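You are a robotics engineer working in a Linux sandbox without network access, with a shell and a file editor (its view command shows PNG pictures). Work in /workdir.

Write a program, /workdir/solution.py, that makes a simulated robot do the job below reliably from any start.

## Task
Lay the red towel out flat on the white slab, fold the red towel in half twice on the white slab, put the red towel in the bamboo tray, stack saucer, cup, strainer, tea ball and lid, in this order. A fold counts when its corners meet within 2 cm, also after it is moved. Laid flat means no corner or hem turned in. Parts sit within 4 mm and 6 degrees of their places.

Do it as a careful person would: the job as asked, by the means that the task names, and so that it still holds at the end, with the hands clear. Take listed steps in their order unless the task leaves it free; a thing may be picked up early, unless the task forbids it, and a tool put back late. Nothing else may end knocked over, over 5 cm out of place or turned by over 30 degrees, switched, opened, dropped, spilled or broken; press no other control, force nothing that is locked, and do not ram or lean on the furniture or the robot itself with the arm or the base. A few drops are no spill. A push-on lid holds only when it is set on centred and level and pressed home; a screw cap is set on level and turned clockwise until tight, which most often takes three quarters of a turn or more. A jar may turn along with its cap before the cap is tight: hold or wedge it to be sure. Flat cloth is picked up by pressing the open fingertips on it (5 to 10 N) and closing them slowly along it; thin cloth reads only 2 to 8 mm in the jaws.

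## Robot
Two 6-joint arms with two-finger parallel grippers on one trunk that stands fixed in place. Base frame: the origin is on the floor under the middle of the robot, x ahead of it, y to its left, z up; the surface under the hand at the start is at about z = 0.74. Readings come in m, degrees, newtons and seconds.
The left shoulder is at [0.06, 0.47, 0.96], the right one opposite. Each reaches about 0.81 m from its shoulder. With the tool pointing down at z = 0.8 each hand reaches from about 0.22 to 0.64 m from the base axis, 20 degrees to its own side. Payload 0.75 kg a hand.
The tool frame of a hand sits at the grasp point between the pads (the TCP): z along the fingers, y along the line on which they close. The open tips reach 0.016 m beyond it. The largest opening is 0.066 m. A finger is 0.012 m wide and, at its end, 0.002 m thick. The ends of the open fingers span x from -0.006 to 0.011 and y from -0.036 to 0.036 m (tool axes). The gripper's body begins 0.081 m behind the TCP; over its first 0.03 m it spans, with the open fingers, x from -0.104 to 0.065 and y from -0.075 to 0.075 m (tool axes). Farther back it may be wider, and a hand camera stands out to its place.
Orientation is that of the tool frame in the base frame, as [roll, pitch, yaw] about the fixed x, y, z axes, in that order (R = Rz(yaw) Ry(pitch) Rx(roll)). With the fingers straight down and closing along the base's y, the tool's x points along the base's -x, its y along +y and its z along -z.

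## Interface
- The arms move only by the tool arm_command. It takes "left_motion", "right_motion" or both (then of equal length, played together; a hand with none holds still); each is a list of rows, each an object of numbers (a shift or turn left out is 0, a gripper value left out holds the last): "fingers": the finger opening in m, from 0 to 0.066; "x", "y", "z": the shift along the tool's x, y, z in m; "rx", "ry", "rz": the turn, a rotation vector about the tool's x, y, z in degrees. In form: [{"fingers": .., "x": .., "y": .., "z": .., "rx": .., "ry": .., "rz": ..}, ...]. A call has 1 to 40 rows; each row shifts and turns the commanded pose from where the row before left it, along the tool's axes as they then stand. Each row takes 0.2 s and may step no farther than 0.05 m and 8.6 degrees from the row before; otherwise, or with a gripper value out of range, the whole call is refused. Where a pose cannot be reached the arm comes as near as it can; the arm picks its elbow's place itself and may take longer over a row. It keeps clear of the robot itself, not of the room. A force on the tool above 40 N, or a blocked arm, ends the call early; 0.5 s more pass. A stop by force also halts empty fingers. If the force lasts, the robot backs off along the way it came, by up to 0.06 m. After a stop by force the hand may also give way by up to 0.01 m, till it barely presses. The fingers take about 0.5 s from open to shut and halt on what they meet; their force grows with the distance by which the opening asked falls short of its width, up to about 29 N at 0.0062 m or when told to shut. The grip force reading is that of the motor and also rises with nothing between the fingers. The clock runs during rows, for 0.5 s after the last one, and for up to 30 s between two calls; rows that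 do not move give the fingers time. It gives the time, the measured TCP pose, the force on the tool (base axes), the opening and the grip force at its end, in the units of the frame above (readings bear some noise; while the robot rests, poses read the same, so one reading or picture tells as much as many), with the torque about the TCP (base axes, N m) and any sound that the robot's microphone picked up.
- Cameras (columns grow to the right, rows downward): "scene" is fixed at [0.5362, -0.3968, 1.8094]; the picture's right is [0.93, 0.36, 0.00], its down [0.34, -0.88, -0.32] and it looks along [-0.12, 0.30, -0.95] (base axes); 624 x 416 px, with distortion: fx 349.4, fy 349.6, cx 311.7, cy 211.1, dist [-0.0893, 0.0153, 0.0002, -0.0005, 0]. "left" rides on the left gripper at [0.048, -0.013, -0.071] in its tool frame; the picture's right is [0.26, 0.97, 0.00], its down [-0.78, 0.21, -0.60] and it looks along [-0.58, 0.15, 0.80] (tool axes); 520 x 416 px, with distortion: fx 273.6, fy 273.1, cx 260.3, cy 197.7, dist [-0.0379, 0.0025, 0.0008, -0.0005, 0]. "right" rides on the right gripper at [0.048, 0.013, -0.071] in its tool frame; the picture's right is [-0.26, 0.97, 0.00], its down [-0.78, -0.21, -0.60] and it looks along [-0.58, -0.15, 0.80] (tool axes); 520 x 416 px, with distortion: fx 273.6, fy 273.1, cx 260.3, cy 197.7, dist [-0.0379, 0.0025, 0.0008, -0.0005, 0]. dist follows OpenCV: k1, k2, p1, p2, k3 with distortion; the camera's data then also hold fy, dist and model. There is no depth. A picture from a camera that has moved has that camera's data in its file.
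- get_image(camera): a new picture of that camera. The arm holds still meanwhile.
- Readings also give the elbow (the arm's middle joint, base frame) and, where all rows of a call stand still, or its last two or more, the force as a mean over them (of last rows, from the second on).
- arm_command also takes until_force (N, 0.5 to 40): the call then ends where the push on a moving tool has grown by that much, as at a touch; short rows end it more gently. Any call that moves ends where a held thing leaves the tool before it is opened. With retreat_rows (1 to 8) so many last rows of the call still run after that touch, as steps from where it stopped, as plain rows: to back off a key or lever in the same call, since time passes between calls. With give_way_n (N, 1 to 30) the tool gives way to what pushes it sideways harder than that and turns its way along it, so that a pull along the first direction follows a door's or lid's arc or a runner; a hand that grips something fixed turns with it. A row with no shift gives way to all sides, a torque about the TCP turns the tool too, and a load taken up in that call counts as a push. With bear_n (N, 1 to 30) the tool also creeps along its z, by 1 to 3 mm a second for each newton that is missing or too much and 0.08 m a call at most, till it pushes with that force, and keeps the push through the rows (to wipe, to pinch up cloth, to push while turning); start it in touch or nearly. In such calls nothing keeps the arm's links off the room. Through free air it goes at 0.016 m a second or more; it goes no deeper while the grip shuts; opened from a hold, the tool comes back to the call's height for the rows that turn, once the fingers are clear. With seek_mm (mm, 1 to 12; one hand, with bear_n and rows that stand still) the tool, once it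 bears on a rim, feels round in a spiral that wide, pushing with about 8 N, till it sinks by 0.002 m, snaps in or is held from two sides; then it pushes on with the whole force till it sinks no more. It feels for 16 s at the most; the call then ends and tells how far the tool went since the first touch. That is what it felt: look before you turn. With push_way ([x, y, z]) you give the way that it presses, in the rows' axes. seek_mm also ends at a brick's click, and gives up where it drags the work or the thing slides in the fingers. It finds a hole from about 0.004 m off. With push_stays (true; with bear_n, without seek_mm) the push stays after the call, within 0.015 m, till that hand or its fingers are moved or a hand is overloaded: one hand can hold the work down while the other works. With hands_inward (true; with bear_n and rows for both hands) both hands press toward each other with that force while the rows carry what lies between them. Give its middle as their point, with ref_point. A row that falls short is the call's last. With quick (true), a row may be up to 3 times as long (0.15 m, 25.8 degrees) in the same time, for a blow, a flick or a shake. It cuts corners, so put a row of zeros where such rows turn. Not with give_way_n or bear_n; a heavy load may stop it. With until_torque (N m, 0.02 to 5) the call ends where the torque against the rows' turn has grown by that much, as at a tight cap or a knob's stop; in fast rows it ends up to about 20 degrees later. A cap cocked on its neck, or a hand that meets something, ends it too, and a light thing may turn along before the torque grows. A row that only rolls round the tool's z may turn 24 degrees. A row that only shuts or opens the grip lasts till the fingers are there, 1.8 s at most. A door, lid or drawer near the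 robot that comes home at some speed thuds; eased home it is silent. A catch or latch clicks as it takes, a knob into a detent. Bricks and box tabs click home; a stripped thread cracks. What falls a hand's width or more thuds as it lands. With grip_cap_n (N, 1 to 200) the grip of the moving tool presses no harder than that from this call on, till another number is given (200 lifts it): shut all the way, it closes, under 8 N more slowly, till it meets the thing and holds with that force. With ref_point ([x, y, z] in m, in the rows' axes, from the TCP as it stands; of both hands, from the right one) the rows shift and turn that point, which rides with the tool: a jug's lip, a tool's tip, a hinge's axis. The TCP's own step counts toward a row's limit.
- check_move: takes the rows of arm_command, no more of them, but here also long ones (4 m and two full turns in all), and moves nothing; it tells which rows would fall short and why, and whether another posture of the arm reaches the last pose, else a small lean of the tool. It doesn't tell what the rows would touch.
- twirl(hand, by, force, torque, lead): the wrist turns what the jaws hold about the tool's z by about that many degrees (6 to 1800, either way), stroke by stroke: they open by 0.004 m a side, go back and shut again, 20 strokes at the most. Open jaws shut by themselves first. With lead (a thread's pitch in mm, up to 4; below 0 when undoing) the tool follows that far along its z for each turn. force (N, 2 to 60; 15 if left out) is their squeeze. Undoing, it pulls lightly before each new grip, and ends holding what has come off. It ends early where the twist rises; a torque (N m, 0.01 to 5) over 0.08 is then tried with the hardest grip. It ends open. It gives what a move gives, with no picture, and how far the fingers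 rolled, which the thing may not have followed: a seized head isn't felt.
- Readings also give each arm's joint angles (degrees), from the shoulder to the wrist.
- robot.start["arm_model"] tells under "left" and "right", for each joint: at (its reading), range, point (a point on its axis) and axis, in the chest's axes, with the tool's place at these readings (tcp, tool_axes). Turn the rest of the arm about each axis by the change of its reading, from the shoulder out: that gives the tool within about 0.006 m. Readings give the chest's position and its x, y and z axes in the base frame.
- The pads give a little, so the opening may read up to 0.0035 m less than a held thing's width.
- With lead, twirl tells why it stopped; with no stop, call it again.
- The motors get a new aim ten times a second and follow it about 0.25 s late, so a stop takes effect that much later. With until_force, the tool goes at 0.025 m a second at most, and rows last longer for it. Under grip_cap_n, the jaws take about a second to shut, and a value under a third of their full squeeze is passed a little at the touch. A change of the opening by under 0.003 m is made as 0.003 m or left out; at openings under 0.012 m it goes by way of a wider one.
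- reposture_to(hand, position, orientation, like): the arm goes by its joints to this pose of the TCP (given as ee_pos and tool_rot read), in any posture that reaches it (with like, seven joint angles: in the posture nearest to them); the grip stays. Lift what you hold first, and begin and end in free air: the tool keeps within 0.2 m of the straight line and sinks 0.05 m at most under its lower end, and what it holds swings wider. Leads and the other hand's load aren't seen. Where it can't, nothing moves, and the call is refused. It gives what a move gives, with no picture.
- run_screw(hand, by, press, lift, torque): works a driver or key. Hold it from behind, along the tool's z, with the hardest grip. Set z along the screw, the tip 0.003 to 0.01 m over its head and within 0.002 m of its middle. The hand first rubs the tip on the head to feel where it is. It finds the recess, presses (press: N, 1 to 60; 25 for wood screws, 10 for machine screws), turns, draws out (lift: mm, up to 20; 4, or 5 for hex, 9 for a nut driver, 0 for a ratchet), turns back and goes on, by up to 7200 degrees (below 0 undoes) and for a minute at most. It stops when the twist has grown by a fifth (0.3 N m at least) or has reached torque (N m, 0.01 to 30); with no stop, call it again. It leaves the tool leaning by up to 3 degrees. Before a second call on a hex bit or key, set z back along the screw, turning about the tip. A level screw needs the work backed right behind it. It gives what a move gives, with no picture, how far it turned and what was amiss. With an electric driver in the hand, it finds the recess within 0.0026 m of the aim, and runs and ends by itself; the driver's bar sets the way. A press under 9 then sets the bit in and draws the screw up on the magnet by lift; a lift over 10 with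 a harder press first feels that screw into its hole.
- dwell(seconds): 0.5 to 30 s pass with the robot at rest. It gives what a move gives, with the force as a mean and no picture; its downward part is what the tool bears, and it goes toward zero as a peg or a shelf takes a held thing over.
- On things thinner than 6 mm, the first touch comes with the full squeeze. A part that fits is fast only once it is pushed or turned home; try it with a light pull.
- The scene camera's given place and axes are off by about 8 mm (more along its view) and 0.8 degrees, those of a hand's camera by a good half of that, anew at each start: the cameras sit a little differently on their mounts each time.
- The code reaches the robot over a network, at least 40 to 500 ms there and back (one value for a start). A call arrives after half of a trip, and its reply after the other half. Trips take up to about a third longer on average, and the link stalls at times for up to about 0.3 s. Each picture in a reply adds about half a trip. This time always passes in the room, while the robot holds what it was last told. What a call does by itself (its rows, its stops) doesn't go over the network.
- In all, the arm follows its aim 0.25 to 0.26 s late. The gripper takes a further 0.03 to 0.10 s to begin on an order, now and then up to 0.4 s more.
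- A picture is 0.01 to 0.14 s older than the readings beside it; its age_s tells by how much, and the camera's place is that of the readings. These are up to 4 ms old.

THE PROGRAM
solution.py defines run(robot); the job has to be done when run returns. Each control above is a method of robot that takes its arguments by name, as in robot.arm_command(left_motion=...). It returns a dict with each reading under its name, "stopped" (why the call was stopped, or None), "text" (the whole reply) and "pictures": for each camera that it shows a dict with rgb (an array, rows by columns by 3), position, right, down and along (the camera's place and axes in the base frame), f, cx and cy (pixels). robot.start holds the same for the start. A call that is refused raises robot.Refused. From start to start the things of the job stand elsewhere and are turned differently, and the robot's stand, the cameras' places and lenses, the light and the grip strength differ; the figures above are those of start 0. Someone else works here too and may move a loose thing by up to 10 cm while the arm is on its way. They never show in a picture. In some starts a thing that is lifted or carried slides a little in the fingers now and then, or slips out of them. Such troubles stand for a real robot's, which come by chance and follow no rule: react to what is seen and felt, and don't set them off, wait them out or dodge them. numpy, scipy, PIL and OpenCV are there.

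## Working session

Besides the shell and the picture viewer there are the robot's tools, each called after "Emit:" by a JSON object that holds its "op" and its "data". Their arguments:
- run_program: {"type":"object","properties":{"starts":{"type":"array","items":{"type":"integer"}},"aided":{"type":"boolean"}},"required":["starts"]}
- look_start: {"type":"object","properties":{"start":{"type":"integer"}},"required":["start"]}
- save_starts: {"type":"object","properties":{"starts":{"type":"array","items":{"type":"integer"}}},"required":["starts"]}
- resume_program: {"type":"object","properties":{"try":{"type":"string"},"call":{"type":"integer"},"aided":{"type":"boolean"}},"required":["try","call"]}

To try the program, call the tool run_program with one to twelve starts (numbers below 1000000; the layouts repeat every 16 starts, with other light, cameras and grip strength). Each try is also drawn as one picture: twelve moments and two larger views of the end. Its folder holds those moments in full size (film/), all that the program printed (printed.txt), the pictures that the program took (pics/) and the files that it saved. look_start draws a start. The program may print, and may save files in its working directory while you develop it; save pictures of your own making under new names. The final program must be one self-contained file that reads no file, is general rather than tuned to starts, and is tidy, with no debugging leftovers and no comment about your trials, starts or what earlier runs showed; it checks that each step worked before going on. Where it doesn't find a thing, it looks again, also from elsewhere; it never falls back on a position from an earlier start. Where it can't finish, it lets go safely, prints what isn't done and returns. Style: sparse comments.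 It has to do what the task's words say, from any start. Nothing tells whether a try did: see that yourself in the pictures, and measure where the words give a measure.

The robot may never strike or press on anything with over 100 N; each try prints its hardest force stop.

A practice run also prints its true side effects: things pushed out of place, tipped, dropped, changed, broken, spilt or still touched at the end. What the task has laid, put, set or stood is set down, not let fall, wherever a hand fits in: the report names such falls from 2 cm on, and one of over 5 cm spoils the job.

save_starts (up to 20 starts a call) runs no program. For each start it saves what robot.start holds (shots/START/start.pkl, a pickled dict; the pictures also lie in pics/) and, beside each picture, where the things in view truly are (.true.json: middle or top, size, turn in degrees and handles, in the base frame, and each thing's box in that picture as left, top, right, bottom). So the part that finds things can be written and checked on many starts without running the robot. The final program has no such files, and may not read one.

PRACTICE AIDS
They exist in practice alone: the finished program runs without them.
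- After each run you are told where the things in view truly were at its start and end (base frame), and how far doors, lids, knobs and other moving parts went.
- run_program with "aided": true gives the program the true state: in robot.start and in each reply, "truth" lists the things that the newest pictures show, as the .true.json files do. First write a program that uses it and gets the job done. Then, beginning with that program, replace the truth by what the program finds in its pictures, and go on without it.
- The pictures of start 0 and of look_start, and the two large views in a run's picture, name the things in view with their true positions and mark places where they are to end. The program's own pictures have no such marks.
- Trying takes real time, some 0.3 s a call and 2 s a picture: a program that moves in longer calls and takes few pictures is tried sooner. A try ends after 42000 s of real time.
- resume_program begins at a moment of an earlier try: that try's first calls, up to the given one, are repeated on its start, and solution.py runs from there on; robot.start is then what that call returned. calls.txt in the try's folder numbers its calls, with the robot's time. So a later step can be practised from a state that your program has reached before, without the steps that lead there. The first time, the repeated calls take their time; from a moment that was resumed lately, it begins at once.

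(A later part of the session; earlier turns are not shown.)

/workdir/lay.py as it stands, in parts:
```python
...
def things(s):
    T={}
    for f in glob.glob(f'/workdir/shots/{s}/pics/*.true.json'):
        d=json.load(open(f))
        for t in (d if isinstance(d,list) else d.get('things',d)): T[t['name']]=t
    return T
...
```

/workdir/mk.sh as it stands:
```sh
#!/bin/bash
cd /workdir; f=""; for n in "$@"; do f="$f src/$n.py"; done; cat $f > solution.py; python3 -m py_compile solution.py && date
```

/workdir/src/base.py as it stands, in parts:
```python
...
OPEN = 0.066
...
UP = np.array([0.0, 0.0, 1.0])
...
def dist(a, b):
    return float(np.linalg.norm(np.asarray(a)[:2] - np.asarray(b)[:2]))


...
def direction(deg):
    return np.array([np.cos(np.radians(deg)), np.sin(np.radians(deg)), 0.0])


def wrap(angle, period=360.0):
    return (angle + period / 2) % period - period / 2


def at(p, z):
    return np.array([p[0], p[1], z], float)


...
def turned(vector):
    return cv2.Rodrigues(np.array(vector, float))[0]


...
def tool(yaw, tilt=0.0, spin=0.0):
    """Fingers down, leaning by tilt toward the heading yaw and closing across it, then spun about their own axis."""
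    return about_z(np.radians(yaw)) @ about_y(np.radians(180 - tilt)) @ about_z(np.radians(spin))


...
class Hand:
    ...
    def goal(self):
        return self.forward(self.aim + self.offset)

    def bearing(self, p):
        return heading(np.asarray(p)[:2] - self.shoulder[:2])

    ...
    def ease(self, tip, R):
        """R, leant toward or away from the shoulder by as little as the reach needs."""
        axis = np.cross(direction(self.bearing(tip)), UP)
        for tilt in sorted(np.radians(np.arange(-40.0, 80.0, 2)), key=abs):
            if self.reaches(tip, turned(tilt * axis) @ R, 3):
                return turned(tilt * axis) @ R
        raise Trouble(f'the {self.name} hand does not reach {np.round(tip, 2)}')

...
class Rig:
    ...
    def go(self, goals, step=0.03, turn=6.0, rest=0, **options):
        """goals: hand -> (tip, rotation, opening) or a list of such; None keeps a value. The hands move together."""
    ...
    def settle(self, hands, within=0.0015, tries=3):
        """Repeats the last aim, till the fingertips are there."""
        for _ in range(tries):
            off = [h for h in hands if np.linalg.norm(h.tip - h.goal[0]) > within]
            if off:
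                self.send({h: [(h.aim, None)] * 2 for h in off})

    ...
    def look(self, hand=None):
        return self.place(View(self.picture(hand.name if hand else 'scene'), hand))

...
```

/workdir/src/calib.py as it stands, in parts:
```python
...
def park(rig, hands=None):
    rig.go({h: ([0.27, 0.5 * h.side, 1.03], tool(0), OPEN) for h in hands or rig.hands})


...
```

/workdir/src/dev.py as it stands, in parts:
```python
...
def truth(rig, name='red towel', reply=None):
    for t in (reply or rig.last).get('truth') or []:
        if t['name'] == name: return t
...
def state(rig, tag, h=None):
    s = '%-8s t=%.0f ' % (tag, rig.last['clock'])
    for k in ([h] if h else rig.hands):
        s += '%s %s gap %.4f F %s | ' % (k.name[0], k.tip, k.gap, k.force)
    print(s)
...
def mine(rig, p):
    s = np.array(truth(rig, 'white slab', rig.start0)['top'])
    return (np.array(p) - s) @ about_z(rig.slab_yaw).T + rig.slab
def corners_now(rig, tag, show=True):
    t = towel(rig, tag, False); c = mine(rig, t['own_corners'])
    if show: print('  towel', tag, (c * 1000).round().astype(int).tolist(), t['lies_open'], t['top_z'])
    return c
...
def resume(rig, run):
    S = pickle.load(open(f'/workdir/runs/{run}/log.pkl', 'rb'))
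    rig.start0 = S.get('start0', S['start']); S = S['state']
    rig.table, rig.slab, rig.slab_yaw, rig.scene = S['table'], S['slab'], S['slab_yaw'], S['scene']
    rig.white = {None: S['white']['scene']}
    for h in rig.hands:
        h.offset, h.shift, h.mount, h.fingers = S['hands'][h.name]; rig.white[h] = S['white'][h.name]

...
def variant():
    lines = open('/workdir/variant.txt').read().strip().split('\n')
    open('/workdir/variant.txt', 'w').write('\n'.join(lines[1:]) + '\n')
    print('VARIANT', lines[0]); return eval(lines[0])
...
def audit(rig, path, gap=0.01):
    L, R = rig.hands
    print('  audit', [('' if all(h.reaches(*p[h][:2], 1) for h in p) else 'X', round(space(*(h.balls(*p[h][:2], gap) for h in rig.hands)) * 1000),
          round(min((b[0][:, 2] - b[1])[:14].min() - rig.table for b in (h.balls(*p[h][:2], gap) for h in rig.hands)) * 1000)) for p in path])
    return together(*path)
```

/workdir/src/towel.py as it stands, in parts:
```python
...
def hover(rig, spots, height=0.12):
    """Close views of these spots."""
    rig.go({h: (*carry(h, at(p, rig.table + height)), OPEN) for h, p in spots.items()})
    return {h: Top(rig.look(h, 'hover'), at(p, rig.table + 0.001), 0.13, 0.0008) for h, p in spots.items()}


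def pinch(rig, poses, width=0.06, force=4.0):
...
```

```bash
cd /workdir; cat src/towel.py; cat src/e6.py src/e11.py src/e12.py
```

```text
# ---------------------------------------------------------------- handling the towel

LONG, SHORT = 0.39, 0.27
BITE = 0.022        # how far inside a corner the fingers close


def holds(h):
    return 0.0003 < h.gap < 0.016


def other(rig, h):
    return rig.right if h is rig.left else rig.left


def carry(h, p, tilt=0.0, yaw=None):
    p = np.array(p, float)
    return p, h.lean(p, yaw, tilt)


def overview(rig):
    top = Top(rig.look(), rig.slab + 0.001 * UP, 0.46, 0.002)
    if not top.cloth.any():
        raise Trouble('the towel was not found')
    return top


def end_of(top, way):
    """The cloth's farthest point that way, and the way into the cloth from there."""
    cloth = top.places(np.argwhere(top.cloth)[:, ::-1])
    if not len(cloth):
        return None
    point = cloth[np.argmax(cloth @ way)]
    return point, unit(cloth[np.linalg.norm(cloth - point, axis=1) < 0.045].mean(0) - point)


def straddling(rig, h, p, inward):
    """A pose with the fingertips level, on both sides of the line from p inward as nearly as the arm can."""
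    p = at(p, rig.table)
    off = wrap(heading(inward) - h.bearing(p), 180)
    for share in np.linspace(1, 0, 10):
        yaw = h.bearing(p) + share * off
        tilt = h.tilt_for(p, yaw)
        if tilt is not None and (abs(tilt) <= 20 or share == 0):
            return p, tool(yaw, tilt)
    raise Trouble(f'the {h.name} hand does not reach the towel')


def hover(rig, spots, height=0.12):
    """Close views of these spots."""
    rig.go({h: (*carry(h, at(p, rig.table + height)), OPEN) for h, p in spots.items()})
    return {h: Top(rig.look(h, 'hover'), at(p, rig.table + 0.001), 0.13, 0.0008) for h, p in spots.items()}


def pinch(rig, poses, width=0.06, force=4.0):
    rig.go({h: [(p + 0.06 * UP, R, width), (p + 0.015 * UP, R)] for h, (p, R) in poses.items()})
    rig.settle(poses, 0.002)
    rig.go({h: (p - 0.002 * UP, R) for h, (p, R) in poses.items()}, step=0.007, free=False)
    down = {h: h.aim for h in poses}
    for _ in range(3):
        rows = int(max(h.gap for h in poses) / 0.009) + 2
        shut = {h: [None, None, *np.linspace(h.gap, 0, rows + 1)[1:], 0] for h in poses}
        e1 = {h: h.tip - poses[h][0] for h in poses}
        if rig.send({h: [(h.pushing(-force * UP), w) for w in shut[h]] for h in poses}, free=False):
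            break
    for h in poses:
        rig.look(h, 'shut')
        print('  pinch', h.name, 'down', (e1[h] * 1000).round(1), 'shut', ((h.tip - poses[h][0]) * 1000).round(1), 'gap', h.gap, 't', rig.last['clock'])
        h.aim = down[h]
    rig.go({h: (p + 0.04 * UP, R) for h, (p, R) in poses.items()}, step=0.015)
    return all(holds(h) for h in poses)


def let_go(rig, hands):
    """Opens, and leaves upward and back."""
    rig.go({h: [(None, None, 0.015), (None, None, 0.03), (h.tip + 0.05 * UP,), (*carry(h, at(h.tip, max(h.tip[2], rig.table) + 0.1)), OPEN)] for h in hands}, step=0.02)


def take_end(rig, h, guess, way):
    """Grips the cloth at its farthest point that way."""
    for bite in (BITE, BITE + 0.01, BITE + 0.02):
        for _ in range(3):
            end = end_of(hover(rig, {h: guess})[h], way)
            if end is None:
                return False
            guess, moved = end[0], dist(end[0], guess)
            if moved < 0.03:
                break
        if pinch(rig, {h: straddling(rig, h, end[0] + bite * end[1], end[1])}):
            return True
    return False


def trail(rig, h, length):
    """Lets the towel hang out from the hand, and lays its tail toward the other arm. Gives the way of the tail."""
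    near = np.array([rig.slab[0] - 0.13, h.side * max(h.side * rig.slab[1] - 0.13, -0.12), 0])
    far = np.array([rig.slab[0] + 0.08, rig.slab[1] + h.side * 0.14, 0])
    way, z = unit(near - far), rig.table
    rig.go({h: [carry(h, at(h.tip, z + 0.15), 15), carry(h, at((h.tip + near) / 2, z + 0.42), 35), carry(h, at(near, z + 0.47), 45)]}, rest=3)
    corners_now(rig, 'high')
    if holds(h):
        rig.go({h: [carry(h, at(near, z + length), 40), carry(h, at(near - 0.1 * way, z + length - 0.06), 35),
                    carry(h, at(far, z + 0.1), 20)]}, step=0.025)
    return way


def abreast(rig, x, y, height, width, tilt=0.0, yaw=50.0):
    return {h: carry(h, [x, y + h.side * width / 2, rig.table + height], tilt, -yaw * h.side) for h in rig.hands}


def stretch(rig, x, y, height, least, most):
    """Moves the hands apart till the cloth between them is taut, and gives that width."""
    left, right = rig.hands
    rig.go(abreast(rig, x, y, height, least, 35), step=0.025)
    for width in np.arange(least + 0.02, most + 0.04, 0.02):
        if not (holds(left) and holds(right)):
            break
        rig.go(abreast(rig, x, y, height, width, 35), step=0.006, free=False)
        apart = dist(left.tip, right.tip)
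        print('   w %.3f apart %.4f' % (width, apart), left.gap, right.gap)
        if width - apart > 0.014:
            return apart


def together(*poses):
    return {h: [p[h] for p in poses] for h in poses[0]}


def spread(rig, least, most, drop, x_end):
    """Stretches the towel between the hands, and lays it down while drawing it toward the robot."""
    y, x = rig.slab[1] / 2, rig.slab[0] + 0.08
    rig.go({h: carry(h, at(h.tip, rig.table + 0.14), 10) for h in rig.hands})
    width = stretch(rig, x, y, drop + 0.06, least, most)
    corners_now(rig, 'taut')
    if width is None:
        return False
    width -= 0.01
    rig.go(together(abreast(rig, x + 0.04, y, drop + 0.02, width, 35), abreast(rig, x - 0.04, y, drop - 0.05, width, 30),
                    abreast(rig, x_end + 0.06, y, 0.05, width, 10), abreast(rig, x_end, y, 0.015, width)), step=0.02)
    corners_now(rig, 'laid')
    return all(holds(h) for h in rig.hands)


def true_corner(rig, h, guess, within=0.06):
    for _ in range(2):
        found = [c for c in find_corners(hover(rig, {h: guess})[h]) if dist(c.point, guess) < within]
        print('   corners', [((c.point * 1000).round()[:2].tolist(), c.flaws.round(1).tolist()) for c in found[:2]])
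        if not found:
            return None
        if dist(found[0].point, guess) < 0.02:
            break
        guess = found[0].point
    return found[0] if found[0].flaw < 1.2 else None


def open_up(rig, top):
    """From any heap to a towel that lies nearly flat."""
    way = np.array([-1.0, 0, 0])
    point = end_of(top, way)[0]
    h = min(rig.hands, key=lambda h: dist(h.shoulder, point))
    if not take_end(rig, h, point, way):
        return
    length = 0.3
    for _ in range(4):
        way = trail(rig, h, length)
        if not holds(h):
            return
        corners_now(rig, 'tail')
        point = end_of(overview(rig), way)[0]
        length = np.linalg.norm(h.tip - point) + 0.02
        print('  tail', point, 'length %.3f' % length)
        if length < 0.36:
            rig.go({h: carry(h, at(h.tip, rig.table + 0.03))})
            let_go(rig, [h])
            park(rig, [h])
        h = other(rig, h)
        if not take_end(rig, h, point, way):
            return
        if holds(other(rig, h)):
            break
        length = 0.41
    else:
        return
    if not spread(rig, length - 0.05, np.hypot(LONG, SHORT), 0.21, rig.slab[0] - 0.18):
        return
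    h = rig.right
    let_go(rig, [h])
    point = end_of(overview(rig), unit([1.0, 0.6 * h.side, 0]))[0]
    corner = true_corner(rig, h, point)
    if corner and pinch(rig, {h: straddling(rig, h, corner.point + BITE * corner.inward, corner.inward)}):
        spread(rig, LONG - 0.08, LONG, SHORT, rig.slab[0] - 0.18)

def edges_of(corner, toward):
    return sorted(corner.edges, key=lambda e: -e @ toward)

def on_edge(rig, h, corner, toward, width, inset=0.012):
    a, b = edges_of(corner, toward)
    p = at(corner.point + (0.012 + width / 2) * a + inset * b, rig.table)
    yaw = h.bearing(p) + wrap(heading(a) + 90 - h.bearing(p), 180)
    return p, h.lean(p, yaw)

def any_corner(rig, h, guess):
    found = [c for c in find_corners(hover(rig, {h: guess + [-0.03, 0, 0]})[h]) if dist(c.point, guess) < 0.04]
    print('   corners', [((c.point * 1000).round()[:2].tolist(), c.flaws.round(1).tolist()) for c in found[:2]])
    return found[0]

MODE = 'edge'
def job(rig):
    L, R = rig.hands
    resume(rig, '014_start9'); s = rig.slab
    c = corners_now(rig, 'begin')
    C = {L: any_corner(rig, L, c[1]), R: any_corner(rig, R, c[0])}
    W = 0.06
    if MODE == 'straddle':
        P = {h: straddling(rig, h, k.point + BITE * k.inward, k.inward) for h, k in C.items()}; yaw = -45
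    else:
        P = {h: on_edge(rig, h, k, C[other(rig, h)].point - k.point, W) for h, k in C.items()}; yaw = 0
    print([heading(-Rt[:, 0]) for p, Rt in P.values()])
    if not pinch(rig, P, width=W, force=5): return
    y = 0.015; w0 = dist(L.tip, R.tip)
    A = lambda x, z, w: abreast(rig, x, y, z, w, 0, yaw)
    rig.go(together(A(0.42, 0.15, w0 - 0.03), A(0.32, 0.30, w0 - 0.03)), step=0.025)
    for w in (w0 - 0.01, w0 + 0.005):
        rig.go(A(0.32, 0.30, w), step=0.006, free=False); print(w, dist(L.tip, R.tip), L.gap, R.gap)
    w = dist(L.tip, R.tip) - 0.002
    corners_now(rig, 'taut')
    rig.go(together(A(0.28, 0.25, w), A(0.36, 0.19, w), A(0.5, 0.04, w), A(0.54, 0.012, w)), step=0.02)
    corners_now(rig, 'laid')
    rig.go(A(0.54, -0.002, w), step=0.007, free=False)
    tracks = {}
    for h in rig.hands:
        p, Rt = h.goal; tracks[h] = []
        for k in range(9):
            o = 0.008 * k
            h.aim = h.inverse(p + [0, h.side * o / 2 * (MODE != 'straddle'), 0], Rt, h.aim + h.offset) - h.offset
            tracks[h].append((h.pushing(-3 * UP), o))
    down = {h: h.aim for h in rig.hands}
    rig.send(tracks, free=False)
    for h in rig.hands: rig.look(h, 'opened'); h.aim = down[h]
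    rig.go({h: (h.goal[0] + 0.04 * UP,) for h in rig.hands}, step=0.015)
    c = corners_now(rig, 'x', False)
    hover(rig, {L: c[1], R: c[0]}); hover(rig, {L: c[2], R: c[3]})
    park(rig)
    corners_now(rig, 'flat')

def job(rig):
    L, R = rig.hands
    resume(rig, '019_start9'); z = rig.table
    c = corners_now(rig, 'begin')
    mid = {L: (c[1] + c[2]) / 2, R: (c[0] + c[3]) / 2}
    P = {h: (at(m - [0, h.side * 0.016, 0], rig.table), tool(-90 * h.side)) for h, m in mid.items()}
    rig.go({h: (p + 0.12 * UP, Rt, OPEN) for h, (p, Rt) in P.items()})
    if not pinch(rig, P, width=0.06, force=5): return
    w = dist(L.tip, R.tip) + 0.002; C0 = (L.tip + R.tip) / 2
    def pair(C, yaw, height, tilt):
        v, s = direction(yaw), direction(yaw + 90)
        T = turned(np.radians(tilt) * np.cross(v, UP))
        return {h: (p, h.ease(p, T @ tool(yaw - 90 * h.side))) for h in rig.hands for p in [at(C + h.side * w / 2 * s, z + height)]}
    a = 52; v = direction(a); A = np.array([0.285, 0.06, 0]); E = A + 0.195 * direction(a - 90) + 0.02 * v
    X = lambda x: at([x, C0[1]], 0)
    rig.go(audit(rig, [pair(C0, 0, 0.15, 0), pair(X(0.54), 0, 0.15, 10), pair(X(0.53), 0, 0.12, 20), pair(X(0.47), 0, 0.08, 30), pair(X(0.40), 0, 0.06, 40), pair(X(0.35), 0, 0.06, 40)]), step=0.02)
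    corners_now(rig, 'comb')
    path = [pair(X(0.38), 0, 0.16, 40), pair(C0, a / 3, 0.16, 40), pair(E + 0.09 * v, a * 2 / 3, 0.16, 40), pair(E + 0.14 * v, a, 0.16, 40)]
    rig.go(audit(rig, path), step=0.02)
    corners_now(rig, 'hang'); state(rig, 'hang')
    path = [pair(E + 0.14 * v, a, 0.115, 40), pair(E + 0.09 * v, a, 0.085, 40), pair(E + 0.025 * v, a, 0.03, 40), pair(E, a, 0.012, 40)]
    rig.go(audit(rig, path), step=0.015)
    corners_now(rig, 'laid'); state(rig, 'laid')
    rig.go({h: [(None, None, 0.008), (None, None, 0.016), (h.goal[0] - 0.035 * v + 0.004 * UP,), (h.goal[0] - 0.03 * v + 0.07 * UP,)] for h in rig.hands}, step=0.015, free=False)
    c = corners_now(rig, 'x', False)
    park(rig, [R]); hover(rig, {L: (c[1] + at(A, z)) / 2})
    park(rig)
    corners_now(rig, 'fold'); print(truth(rig, reply=rig.seen)['corners'])

def job(rig):
    L, R = rig.hands
    resume(rig, '029_start9'); z = rig.table; V = variant()
    c = corners_now(rig, 'begin')
    A = mine(rig, [0.292, 0.063, 0.74]); B = at((c[1] + c[2]) / 2, z)
    bite, lean = V.get('bite', 0.02), 28
    def pair(C, yaw, height, w, lean=lean):
        s = direction(yaw + 90)
        return {h: (p, h.ease(p, tool(yaw - 45 * h.side, lean))) for h in rig.hands for p in [at(C + h.side * w / 2 * s, z + height)]}
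    a = heading(B - A) - 90; C0 = (A + B) / 2 + bite * 0.707 * direction(a); w0 = dist(A, B) - bite * 1.414
    P = pair(C0, a, 0.002, w0); audit(rig, [P], 0.06)
    rig.go({h: (p + 0.1 * UP - 0.08 * unit(at(Rt[:, 2], 0)), Rt, OPEN) for h, (p, Rt) in P.items()})
    if not pinch(rig, P, width=V.get('open', 0.056), force=4): return
    w = w0 + V.get('taut', 0.008); y = 0.03
    X = lambda x, h: pair(np.array([x, y, 0]), 0, h, w)
    rig.go(audit(rig, [pair(C0 + 0.04 * direction(a), a, 0.15, w), pair(C0 + 0.04 * direction(a), a, 0.42, w), X(0.26, 0.42)]), step=0.025)
    corners_now(rig, 'hang'); state(rig, 'hang')
    rig.go(audit(rig, [X(0.25, 0.39), X(0.30, 0.35), X(0.40, 0.29), X(0.52, 0.19)]), step=0.02)
    c = corners_now(rig, 'mid')
    tail = at(c[0], z); x = tail[0] + bite * 0.707
    arc = [X(x + 0.18 * (1 - np.sin(t)), 0.175 * np.cos(t)) for t in np.radians([20, 40, 55, 70])]
    rig.go(audit(rig, arc), step=0.02)
    for h in rig.hands: rig.look(h, 'over')
    c = corners_now(rig, 'over'); tail = at(c[0], z)
    y = tail[1] - 0.135 / 2
    x = tail[0] + bite * 0.707
    rig.go(audit(rig, [X(x - 0.012, 0.03), X(x - 0.012, 0.016), X(x, 0.006)]), step=0.01)
    spreadof(rig, 'down')
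    for h in rig.hands: rig.look(h, 'down')
    rig.go({h: [(None, None, 0.015), (None, None, 0.03), (None, None, 0.045), (h.goal[0] + 0.06 * UP,)] for h in rig.hands}, step=0.015, free=False)
    park(rig, [R]); hover(rig, {L: tail + [0.02, -0.04, 0]}); park(rig)
    spreadof(rig, 'end'); print(truth(rig, reply=rig.seen)['corners'])
```

View /workdir/start0/pics/000_scene.png

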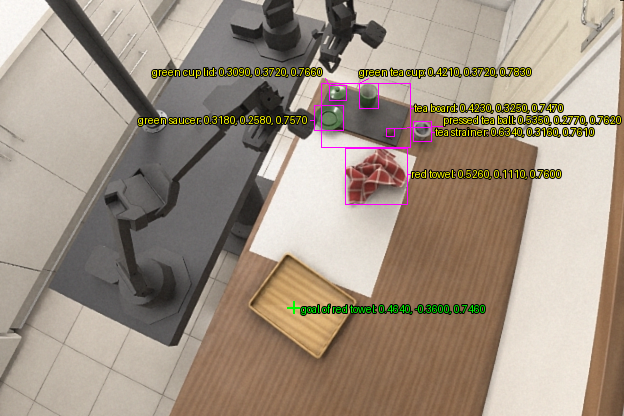

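```bash
cd /workdir; cat z.py off.py lay.py; ls runs runs/030_start9 shots/0 shots/0/pics; cat shots/0/pics/*scene*.true.json | head -c 5000; cat runs/030_start9/printed.txt
```

```text
import pickle,cv2,numpy as np,sys
from mont import mont
# z.py tags runs : scene pictures zoomed round the towel, hand pictures whole
ims=[];lab=[]
for s in sys.argv[2:]:
    D=pickle.load(open(f'runs/{s}/log.pkl','rb'))
    for k,d in enumerate(D['pics']):
        if any(d['tag'].startswith(t) for t in sys.argv[1].split(',')):
            im=d['pic']['rgb'][...,::-1]
            if d['cam']=='scene':
                t=next((t for t in d['truth'] or [] if t['name']=='red towel'),None)
                b=t['box'] if t and 'box' in t else None
                if b is None:
                    f=im.astype(float);m=(f[...,2]>1.7*f[...,1])&(f[...,2]>90)&(f[...,1]<1.25*f[...,0]);ys,xs=np.nonzero(m);c=(np.median(xs),np.median(ys)) if len(xs) else (312,208)
                else: c=((b[0]+b[2])/2,(b[1]+b[3])/2)
                x=int(np.clip(c[0]-100,0,424));y=int(np.clip(c[1]-80,0,256))
                im=cv2.resize(im[y:y+160,x:x+200],(520,416),interpolation=cv2.INTER_CUBIC)
            ims.append(im);lab.append(f"{s[:3]}.{s[9:]} #{k} {d['tag']} {d['cam'][0]}")
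n=len(ims);mont(ims,'v/m.png',3 if n<7 else 4 if n<13 else 5,0.9 if n<7 else 0.7 if n<13 else 0.58,labels=lab)
import pickle,numpy as np,sys,time,glob,os
import re as _re
_parts=os.environ.get('PARTS','base cam calib cloth').split()
for f in _parts: exec(open(f'/workdir/src/{f}.py').read())
from mont import mont
np.set_printoptions(precision=2,suppress=True,linewidth=200)
class FakeRobot:
    def __init__(s,start): s.start=start
def load_survey(D):
    rig=Rig(FakeRobot(D['start']));H={h.name:h for h in rig.hands}
    scene=View(D['pics'][0]['pic']);shots=[]
    for d in D['pics'][1:13]:
        shots.append((View(d['pic'],H[d['cam']]),d['q'][d['cam']]))
    return rig,scene,shots
def load(run):
    """rig (calibrated), log"""
    D=pickle.load(open(f'/workdir/runs/{run}/log.pkl','rb'))
    rig,scene,shots=load_survey(D) if 'state' not in D else (Rig(FakeRobot(D['start'])),0,0)
    if 'state' in D: restore(rig,D['state'])
    else: calibrate(rig,scene,shots)
    return rig,D
def restore(rig,S):
    rig.table,rig.slab,rig.slab_yaw,rig.scene=S['table'],S['slab'],S['slab_yaw'],S['scene']
    rig.white={None:S['white']['scene']}
    for h in rig.hands:
        h.offset,h.shift,h.mount,h.fingers=S['hands'][h.name];rig.white[h]=S['white'][h.name]
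def view_of(rig,d):
    for h in rig.hands: h.q=d['q'][h.name];h.gap=d['gap'][h.name]
    return rig.place(View(d['pic'],{h.name:h for h in rig.hands}.get(d['cam'])))
def true_of(d,name='red towel'):
    return next((t for t in d.get('truth') or [] if t['name']==name),None)
def draw(top,corners=(),scale=1):
    im=np.clip(top.rgb*220,0,255).astype(np.uint8)[...,::-1].copy();im[~top.seen]//=3
    P=lambda p:tuple(int(round(k)) for k in top.pixels(p))
    for line in top.outlines(): cv2.polylines(im,[top.pixels(line).round().astype(np.int32)],True,(255,200,0),1)
    for c in corners:
        col=(0,200,0) if c.flaw<1 else (255,0,0)
        for e in c.edges: cv2.line(im,P(c.point),P(c.point+0.02*e),col,1)
        cv2.putText(im,'%.1f'%c.flaw,P(c.point-0.012*c.inward),0,0.4,col,1)
    return im
import json,glob,numpy as np,cv2
from mont import mont
def things(s):
    T={}
    for f in glob.glob(f'/workdir/shots/{s}/pics/*.true.json'):
        d=json.load(open(f))
        for t in (d if isinstance(d,list) else d.get('things',d)): T[t['name']]=t
    return T
if __name__=='__main__':
  ims=[]
  for s in range(16):
    T=things(s)
    im=np.full((300,520,3),255,np.uint8)
    P=lambda p:(int(260-p[1]*400),int(330-p[0]*400+20))
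    def rect(c,size,yaw,col):
        a=np.radians(yaw);R=np.array([[np.cos(a),-np.sin(a)],[np.sin(a),np.cos(a)]])
        q=np.array([[-1,-1],[1,-1],[1,1],[-1,1]])*np.array(size[:2])/2@R.T+c[:2]
        cv2.polylines(im,[np.array([P(k) for k in q])],True,col,1);return q
    sl=T['white slab'];rect(sl['top'],sl['size'],sl['yaw'],(150,150,150))
    tr=T['towel tray'];q=rect(tr['top'],[0.2,0.26],tr['yaw'],(0,150,220))
    b=T.get('tea board');qb=rect(b['centre'],b['size'],b['yaw'],(0,0,0)) if b else None
    for n,t in T.items():
        if 'green' in n or 'tea s' in n or 'ball' in n:
            cv2.circle(im,P(t['centre']),int(t['size'][0]*200),(0,150,0),1);cv2.putText(im,n.split()[-1][:2],(P(t['centre'])[0]-7,P(t['centre'])[1]+4),0,0.35,(0,0,0))
    if 'red towel' in T: cv2.polylines(im,[np.array([P(k) for k in T['red towel']['corners']])],True,(0,0,255),1)
    for y in (-.47,.47): cv2.circle(im,P((0.06,y)),int(0.585*400),(255,200,200),1)
    print(s,'slab',sl['top'][:2],'tray',tr['top'][:2],tr['yaw'],'ymax %.3f'%q[:,1].max(),'board ymin',None if qb is None else round(qb[:,1].min(),3), b and (b['centre'][:2],b['yaw']))
    ims.append(im[:,30:490])
  mont(ims,'v/m.png',4,0.85)
runs:
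002_start0
003_start0
004_start0
004_start1
005_start0
005_start22
005_start3
006_start18
006_start27
006_start28
006_start31
006_start4
006_start9
007_start0
007_start1
007_start5
008_start0
008_start1
008_start5
009_start1
010_start1
011_start1
012_start1
013_start1
014_start0
014_start5
014_start9
015_start9
016_start9
017_start9
018_start9
019_start9
020_start9
021_start9
022_start9
023_start9
024_start9
025_start9
026_start9
027_start9
028_start9
029_start9
030_start9

runs/030_start9:
calls.txt
film
film.png
log.pkl
pics
printed.txt
solution.py

shots/0:
pics
start.pkl

shots/0/pics:
000_left.json
000_left.png
000_left.true.json
000_right.json
000_right.png
000_right.true.json
000_scene.json
000_scene.png
000_scene.true.json
{"time_s": 0.0, "things": [{"name": "red towel", "centre": [0.526, 0.111, 0.76], "corners": [[0.439, 0.085, 0.78], [0.489, -0.015, 0.741], [0.639, 0.139, 0.749], [0.536, 0.218, 0.743]], "top_z": 0.803, "own_corners": [[0.582, 0.207, 0.742], [0.473, 0.121, 0.741], [0.503, -0.007, 0.741], [0.597, 0.148, 0.744]], "lies_open": 0.25, "box": [345, 148, 407, 204]}, {"name": "white slab", "top": [0.448, -0.02, 0.74], "size": [0.5, 0.4], "yaw": -90.0}, {"name": "towel tray", "top": [0.464, -0.36, 0.746], "size": [0.186, 0.246], "yaw": -104.0}, {"name": "green saucer", "centre": [0.318, 0.258, 0.757], "size": [0.102, 0.102, 0.014], "yaw": -25.0, "tilt": 0, "foot_top_z": [0.75, 0.764], "box": [314, 105, 343, 130]}, {"name": "green tea cup", "centre": [0.421, 0.372, 0.783], "size": [0.062, 0.062, 0.066], "yaw": -90.0, "tilt": 0, "foot_top_z": [0.75, 0.816], "box": [359, 83, 378, 108]}, {"name": "tea strainer", "centre": [0.634, 0.316, 0.761], "size": [0.063, 0.063, 0.043], "yaw": 72.0, "tilt": 0, "foot_top_z": [0.74, 0.783], "box": [413, 121, 431, 141]}, {"name":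 "pressed tea ball", "centre": [0.535, 0.277, 0.762], "size": [0.026, 0.026, 0.026], "yaw": -91.0, "tilt": 13, "foot_top_z": [0.745, 0.779], "box": [386, 128, 394, 136]}, {"name": "green cup lid", "centre": [0.309, 0.372, 0.766], "size": [0.064, 0.064, 0.033], "yaw": 86.0, "tilt": 0, "foot_top_z": [0.75, 0.783], "box": [329, 85, 346, 100]}, {"name": "tea board", "centre": [0.423, 0.325, 0.747], "size": [0.17, 0.3, 0.015], "yaw": -90.0, "tilt": 0, "foot_top_z": [0.74, 0.755], "box": [321, 83, 410, 147]}]}VARIANT dict()
  towel begin [[683, -72, 740], [376, 168, 749], [370, 168, 741], [659, -97, 740]] 0.51 0.759
  audit [('', 18, 73)]
!! call not played 278.9 stopped in row 8 (left hand): the force on the tool passed its limit at 40 N (the readings are from after the stop); the commanded pose is now the measured one []
  pinch left down [-6.3 -2.8  1.3] shut [-9.8 -3.3  0.5] gap 0.0034 t 281.4
  pinch right down [-1.2  0.   0.5] shut [-1.6 -1.8  0.2] gap 0.0023 t 281.4
  audit [('', 26, 221), ('', 73, 461), ('', 26, 491)]
  towel hang [[242, 79, 803], [241, 95, 1150], [239, 92, 1155], [242, 65, 798]] 0.05 1.171
hang     t=288 l [0.2541 0.0812 1.1579] gap 0.0034 F [  3.1 -12.6   2.3] | r [ 0.2513 -0.021   1.1582] gap 0.0022 F [ 3.7 18.6  5.2] | 
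  audit [('', 26, 461), ('', 26, 421), ('', 26, 361), ('', 26, 261)]
  towel mid [[328, 85, 743], [505, 94, 925], [503, 91, 930], [310, 56, 744]] 0.29 0.944
  audit [('', 26, 235), ('', 26, 205), ('', 26, 171), ('', 26, 130)]
  towel over [[328, 85, 743], [346, 96, 799], [345, 94, 805], [310, 56, 744]] 0.25 0.824
  audit [('', 22, 101), ('', 18, 87), ('', 18, 77)]
  down spread 34 [[5, 9, 1], [3, 6, 4], [2, 4, 10], [-11, -20, 1]] at [0.325 0.076] 0.25 0.773
  end spread 47 [[1, 7, 2], [7, 14, 9], [8, 8, 7], [-15, -28, 1]] at [0.334 0.088] 0.25 0.778
[[0.342, 0.099, 0.749], [0.347, -0.058, 0.752], [0.521, -0.039, 0.743], [0.518, 0.098, 0.743]]
```

```bash
cd /workdir; tail -1 runs/030_start9/calls.txt | cut -c1-80; python3 -c "
from lay import things
for s in (9,0,4): print(things(s)['towel tray'])
"
cat > src/e13.py <<'E'

def job(rig):
    L, R = rig.hands
    resume(rig, '030_start9'); z = rig.table
    rig.look(None, 'begin'); t = truth(rig, 'towel tray', rig.seen); print(t)
    c = mine(rig, t['top']); yaw = t['yaw'] + np.degrees(rig.slab_yaw)
    v = direction(yaw + 90)
    p = at(c - 0.1265 * v, z + 0.009)
    Rt = tool(yaw + 180 if abs(wrap(yaw + 180 - R.bearing(p))) < 90 else yaw)
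    rig.go({R: [(p + 0.1 * UP, Rt, 0.04), (p + 0.03 * UP,)]}); rig.settle([R]); rig.look(R, 'rim')
    rig.go({R: [(p,), (None, None, 0), (None,), (None,)]}, step=0.01); state(rig, 'grip', R)
    rig.go({R: (p + 0.012 * UP,)}, step=0.004, free=False); state(rig, 'up', R)
    rig.go({R: (p + 0.012 * UP - 0.015 * v,)}, step=0.005, free=False); state(rig, 'pull', R)
    rig.look(None, 'pulled'); print(truth(rig, 'towel tray', rig.seen))
    rig.go({R: [(p,), (None, None, 0.04), (None,), (p + 0.1 * UP,)]}, step=0.01, free=False)
E
./mk.sh base cam calib cloth dev towel e13
```

```text
183 312.1 s get_image
{'name': 'towel tray', 'top': [0.435, -0.298, 0.746], 'size': [0.186, 0.246], 'yaw': -84.0}
{'name': 'towel tray', 'top': [0.464, -0.36, 0.746], 'size': [0.186, 0.246], 'yaw': -104.0}
{'name': 'towel tray', 'top': [0.437, -0.258, 0.746], 'size': [0.186, 0.246], 'yaw': -76.0}
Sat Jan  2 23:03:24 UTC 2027
```

Emit:
{"op": "resume_program", "data": {"try": "030_start9", "call": 183, "aided": true}}

```text
start 9: the program ran to its end; ended at 327 s after 9 calls; force stops 1, the hardest at 40 N; side effects: none; picture: runs/031_start9/film.png
truly, at the start (base frame, m): red towel middle [0.563, 0.052, 0.76], its own corners [[0.603, 0.163, 0.741], [0.512, 0.047, 0.741], [0.54, -0.07, 0.741], [0.663, 0.089, 0.741]], 22% lying open; white slab top [0.448, -0.02, 0.74], turned -90.0 degrees; towel tray top [0.435, -0.298, 0.746], turned -84.0 degrees; green saucer middle [0.303, 0.278, 0.757], turned -137.0 degrees; green tea cup middle [0.668, 0.216, 0.773], turned -141.0 degrees; tea strainer middle [0.464, 0.261, 0.771], turned 169.0 degrees; pressed tea ball middle [0.53, 0.27, 0.762], turned -87.0 degrees; green cup lid middle [0.551, 0.357, 0.766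], turned -88.0 degrees; bamboo tray middle [0.435, -0.298, 0.751], turned -84.0 degrees
truly, at the end (base frame, m): red towel middle [0.418, 0.026, 0.747], its own corners [[0.336, 0.092, 0.742], [0.342, 0.099, 0.749], [0.343, 0.093, 0.747], [0.32, 0.057, 0.741]], 25% lying open; white slab top [0.448, -0.02, 0.74], turned -90.0 degrees; towel tray top [0.422, -0.309, 0.746], turned -86.0 degrees; green saucer middle [0.303, 0.278, 0.757], turned -137.0 degrees; green tea cup middle [0.668, 0.216, 0.773], turned -141.0 degrees; tea strainer middle [0.464, 0.261, 0.771], turned 169.0 degrees; pressed tea ball middle [0.53, 0.27, 0.762], turned -87.0 degrees; green cup lid middle [0.551, 0.357, 0.766], turned -88.0 degrees; bamboo tray middle [0.422, -0.309, 0.751], turned -86.0 degrees; tea board middle [0.415, 0.309, 0.747], turned -86.0 degrees
{'name': 'towel tray', 'top': [0.428, -0.31, 0.746], 'size': [0.186, 0.246], 'yaw': -86.0}
grip     t=320 r [ 0.3045 -0.3174  0.7467] gap 0.0066 F [-1.6 -0.5  3.8] | 
up       t=322 r [ 0.3027 -0.317   0.7591] gap 0.0068 F [ 4.9  1.7 -9.1] | 
pull     t=323 r [ 0.2887 -0.3173  0.7607] gap 0.0068 F [ 4.8  2.9 -7.7] | 
{'name': 'towel tray', 'top': [0.411, -0.31, 0.753], 'size': [0.186, 0.246], 'yaw': -87.0}
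```

```bash
cd /workdir; python3 z.py rim,begin,pulled 031_start9; tail -1 runs/031_start9/calls.txt
```

```text
192 326.6 s arm_command
```

View /workdir/v/m.png

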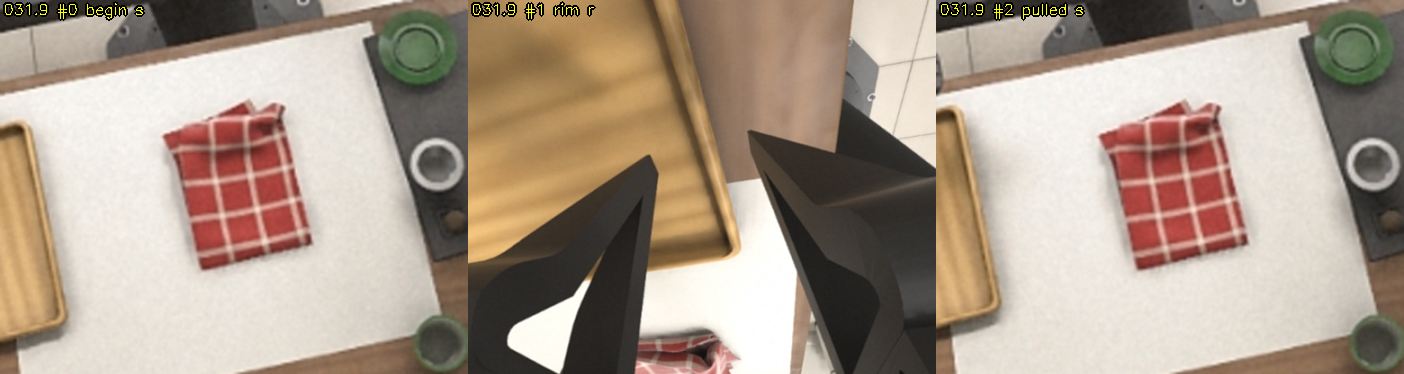

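```bash
cd /workdir
cat >> src/dev.py <<'E'
def true_tray(rig):
    rig.look(None, 'tray'); t = truth(rig, 'towel tray', rig.seen)
    return at(mine(rig, t['top']), rig.table), wrap(t['yaw'] + 90 + np.degrees(rig.slab_yaw), 180)
E
cat > src/tray.py <<'E'


# ---------------------------------------------------------------- the tray

TRAY = (0.26, 0.2)
WALL, RIM = 0.007, 0.022


def slide_tray(rig, now, goal):
    """Takes the tray by the middle of its right rim; now and goal are (centre, heading of the long side)."""
    h = rig.right
    (p, R), (p2, R2) = [(at(c - (TRAY[1] - WALL) / 2 * direction(yaw + 90), rig.table + 0.011), tool(yaw)) for c, yaw in (now, goal)]
    rig.go({h: [(p + 0.1 * UP, R, 0.03), (p + 0.03 * UP,)]})
    rig.settle([h], 0.002)
    rig.go({h: [(p,), (None, None, 0), (None,), (None,)]}, step=0.012)
    held = 0.003 < h.gap < 0.012
    if held:
        rig.go({h: (p2 + 0.002 * UP, R2)}, step=0.02, turn=4)
    rig.go({h: [(None, None, 0.03), (None,), (h.goal[0] + 0.1 * UP,)]})
    return held
E
cat > src/e14.py <<'E'

def job(rig):
    L, R = rig.hands
    resume(rig, '019_start9'); z = rig.table; V = variant()
    T = true_tray(rig)
    print(slide_tray(rig, T, (np.array([0.43, -0.41, z]), 0.0)), T, true_tray(rig))
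    c = corners_now(rig, 'begin')
    mid = {L: (c[1] + c[2]) / 2, R: (c[0] + c[3]) / 2}
    P = {h: (at(m - [0, h.side * 0.016, 0], rig.table), tool(-90 * h.side)) for h, m in mid.items()}
    rig.go({h: (p + 0.12 * UP, Rt, OPEN) for h, (p, Rt) in P.items()})
    if not pinch(rig, P, width=0.06, force=5): return
    w = dist(L.tip, R.tip) + 0.002; C0 = (L.tip + R.tip) / 2
    def pair(C, yaw, height, tilt):
        v, s = direction(yaw), direction(yaw + 90)
        T = turned(np.radians(tilt) * np.cross(v, UP))
        return {h: (p, h.ease(p, T @ tool(yaw - 90 * h.side))) for h in rig.hands for p in [at(C + h.side * w / 2 * s, z + height)]}
    a, D, t = V.get('a', 60), V.get('drag', 0.22), V.get('tilt', 30); v = direction(a); A = np.array(V.get('A', [0.27, -0.06, 0])); E = A + w / 2 * direction(a - 90)
    path = [pair(C0, 0, 0.16, 0), pair((C0 + E + D * v) / 2, a / 2, 0.16, t), pair(E + D * v, a, 0.16, t)]
    rig.go(audit(rig, path), step=0.02)
    corners_now(rig, 'hang'); state(rig, 'hang')
    path = [pair(E + D * v, a, 0.125, t), pair(E + (D - 0.05) * v, a, 0.09, t), pair(E + (D - 0.12) * v, a, 0.04, t), pair(E + 0.03 * v, a, 0.025, t), pair(E, a, 0.012, t)]
    rig.go(audit(rig, path), step=0.015)
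    corners_now(rig, 'laid'); state(rig, 'laid')
    rig.go({h: [(None, None, 0.008), (None, None, 0.016), (h.goal[0] - 0.025 * v + 0.004 * UP,), (h.goal[0] - 0.02 * v + 0.07 * UP,)] for h in rig.hands}, step=0.015, free=False)
    c = corners_now(rig, 'x', False)
    park(rig, [R]); hover(rig, {L: (c[1] + at(A, z)) / 2})
    park(rig, [L]); hover(rig, {R: c[0] - 0.03 * v})
    park(rig)
    corners_now(rig, 'fold'); print(truth(rig, reply=rig.seen)['corners'])
E
echo "dict()" > variant.txt; ./mk.sh base cam calib cloth dev towel tray e14
```

```text
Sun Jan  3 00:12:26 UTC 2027
```

Emit:
{"op": "resume_program", "data": {"try": "019_start9", "call": 131, "aided": true}}

```text
start 9: the program ran to its end; ended at 277 s after 32 calls; force stops 0; side effects: towel tray was pushed out of place; picture: runs/032_start9/film.png
truly, at the start (base frame, m): red towel middle [0.563, 0.052, 0.76], its own corners [[0.603, 0.163, 0.741], [0.512, 0.047, 0.741], [0.54, -0.07, 0.741], [0.663, 0.089, 0.741]], 22% lying open; white slab top [0.448, -0.02, 0.74], turned -90.0 degrees; towel tray top [0.435, -0.298, 0.746], turned -84.0 degrees; green saucer middle [0.303, 0.278, 0.757], turned -137.0 degrees; green tea cup middle [0.668, 0.216, 0.773], turned -141.0 degrees; tea strainer middle [0.464, 0.261, 0.771], turned 169.0 degrees; pressed tea ball middle [0.53, 0.27, 0.762], turned -87.0 degrees; green cup lid middle [0.551, 0.357, 0.766], turned -88.0 degrees; bamboo tray middle [0.435, -0.298, 0.751], turned -84.0 degrees
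truly, at the end (base frame, m): red towel middle [0.461, -0.104, 0.742], its own corners [[0.659, -0.163, 0.741], [0.329, 0.044, 0.75], [0.318, 0.041, 0.742], [0.611, -0.159, 0.741]], 51% lying open; white slab top [0.448, -0.02, 0.74], turned -90.0 degrees; towel tray top [0.424, -0.411, 0.746], turned -90.0 degrees; green saucer middle [0.303, 0.278, 0.757], turned -137.0 degrees; green tea cup middle [0.668, 0.216, 0.773], turned -141.0 degrees; tea strainer middle [0.464, 0.261, 0.771], turned 169.0 degrees; pressed tea ball middle [0.53, 0.27, 0.762], turned -87.0 degrees; green cup lid middle [0.551, 0.357, 0.766], turned -88.0 degrees; bamboo tray middle [0.424, -0.411, 0.751], turned -90.0 degrees; tea board middle [0.415, 0.309, 0.747], turned -86.0 degrees
VARIANT dict()
True (array([ 0.4348, -0.3036,  0.7392]), np.float64(4.543762718519801)) (array([ 0.4278, -0.4077,  0.7392]), np.float64(0.5437627185198011))
  towel begin [[553, -186, 740], [551, 201, 747], [287, 207, 740], [284, -179, 740]] 0.96 0.75
!! call not played 238.8 stopped in row 8 (left hand): the held thing left the tool; the commanded pose is now the measured one []
!! call not played 240.4 stopped in row 3 (right hand): the held thing left the tool; the commanded pose is now the measured one []
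!! call not played 242.5 stopped in row 4 (right hand): the held thing left the tool; the commanded pose is now the measured one []
  pinch left down [-2.1 -0.7  0.7] shut [-2.8 -0.2  0.4] gap 0.0034 t 242.5
  pinch right down [0.3 2.2 1.1] shut [0.7 2.3 1. ] gap 0.0039 t 242.5
  audit [('', 119, 248), ('', 119, 204), ('', 113, 157)]
  towel hang [[734, -16, 809], [382, 153, 783], [375, 150, 788], [698, -71, 780]] 0.2 0.916
hang     t=249 l [0.3802 0.1315 0.9009] gap 0.0034 F [-5.5  9.2 -1.4] | r [ 0.689  -0.0484  0.8971] gap 0.0039 F [-14.4  -6.6   0.3] | 
  audit [('', 113, 122), ('', 113, 119), ('', 119, 84), ('', 142, 69), ('', 154, 56)]
  towel laid [[658, -163, 740], [324, 44, 749], [314, 41, 741], [611, -154, 740]] 0.49 0.768
laid     t=254 l [ 0.2749 -0.062   0.7533] gap 0.0036 F [-0.2  4.4  3.8] | r [ 0.5787 -0.2364  0.7494] gap 0.0039 F [ 9.4  3.7 -5.3] | 
!! call not played 255.7 None ["left hand out of reach, approached as far as the arm can: row 3 (row 3: the arm would meet the robot's body; short by 0.011 m and 1.0 degrees)"]
  towel fold [[660, -157, 740], [328, 46, 749], [317, 43, 741], [612, -154, 740]] 0.51 0.757
[[0.262, -0.065, 0.757], [0.585, -0.267, 0.741], [0.659, -0.163, 0.741], [0.318, 0.041, 0.742]]
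```

```bash
cd /workdir; python3 z.py hang,laid,hover,fold 032_start9; tail -1 runs/032_start9/calls.txt
```

```text
163 276.9 s get_image
```

View /workdir/v/m.png

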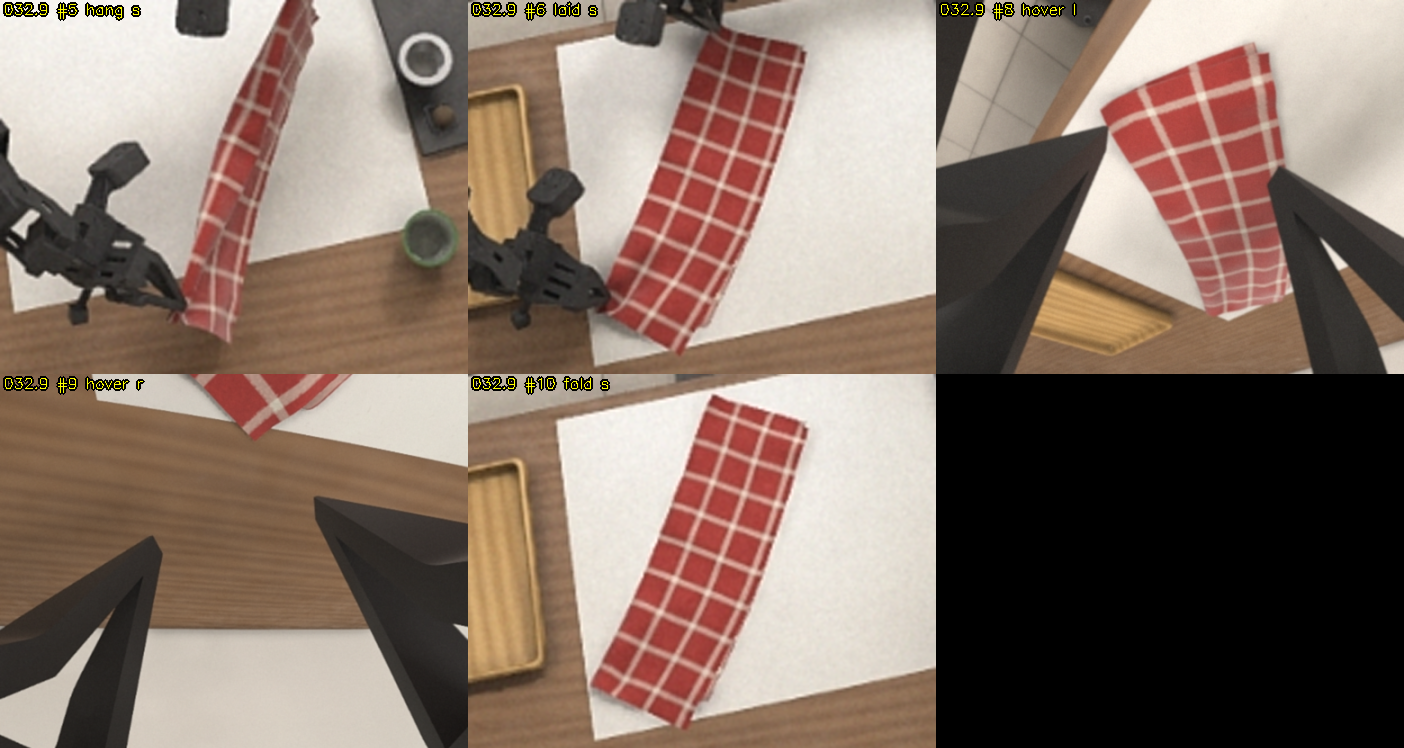

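```bash
cd /workdir
cat > src/e15.py <<'E'

def job(rig):
    L, R = rig.hands
    resume(rig, '019_start9'); z = rig.table; V = variant()
    c = corners_now(rig, 'begin')
    far, near = {L: c[1], R: c[0]}, {L: c[2], R: c[3]}
    b = V.get('bite', 0.02) * 0.707
    A = {h: at(far[h] - [b, h.side * b, 0], z) for h in rig.hands}
    B = {h: at(near[h] + [V.get('short', b), -h.side * b, 0], z) for h in rig.hands}
    t0, t1, H = V.get('t0', -8), V.get('t1', 35), V.get('H', 0.1)
    P = {h: (A[h], h.ease(A[h], tool(45 * h.side, t0))) for h in rig.hands}
    rig.go({h: (p + 0.12 * UP, h.ease(p + 0.12 * UP, Rt), OPEN) for h, (p, Rt) in P.items()})
    if not pinch(rig, P, width=V.get('open', 0.056), force=4): return
    path = []
    for u in np.linspace(0.25, 1, 7):
        s = (1 - np.cos(np.pi * u)) / 2
        path.append({h: (p, h.ease(p, tool((45 - 90 * u) * h.side, t0 + (t1 - t0) * u))) for h in rig.hands for p in [A[h] + s * (B[h] - A[h]) + (H * np.sin(np.pi * u) + 0.005) * UP]})
    rig.go(audit(rig, path[:4]), step=0.02)
    corners_now(rig, 'mid')
    for h in rig.hands: rig.look(h, 'over')
    rig.go(audit(rig, path[4:]), step=0.015)
    corners_now(rig, 'laid'); state(rig, 'laid')
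    for h in rig.hands: rig.look(h, 'down')
    rig.go({h: [(None, None, 0.015), (None, None, 0.03), (None, None, 0.045), (h.goal[0] - 0.06 * h.goal[1][:, 2] + 0.01 * UP,)] for h in rig.hands}, step=0.015, free=False)
    hover(rig, {h: near[h] + [0.02, 0, 0] for h in rig.hands})
    park(rig)
    corners_now(rig, 'fold'); print(truth(rig, reply=rig.seen)['corners'])
E
echo "dict()" > variant.txt; ./mk.sh base cam calib cloth dev towel tray e15
```

```text
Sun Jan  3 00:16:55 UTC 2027
```

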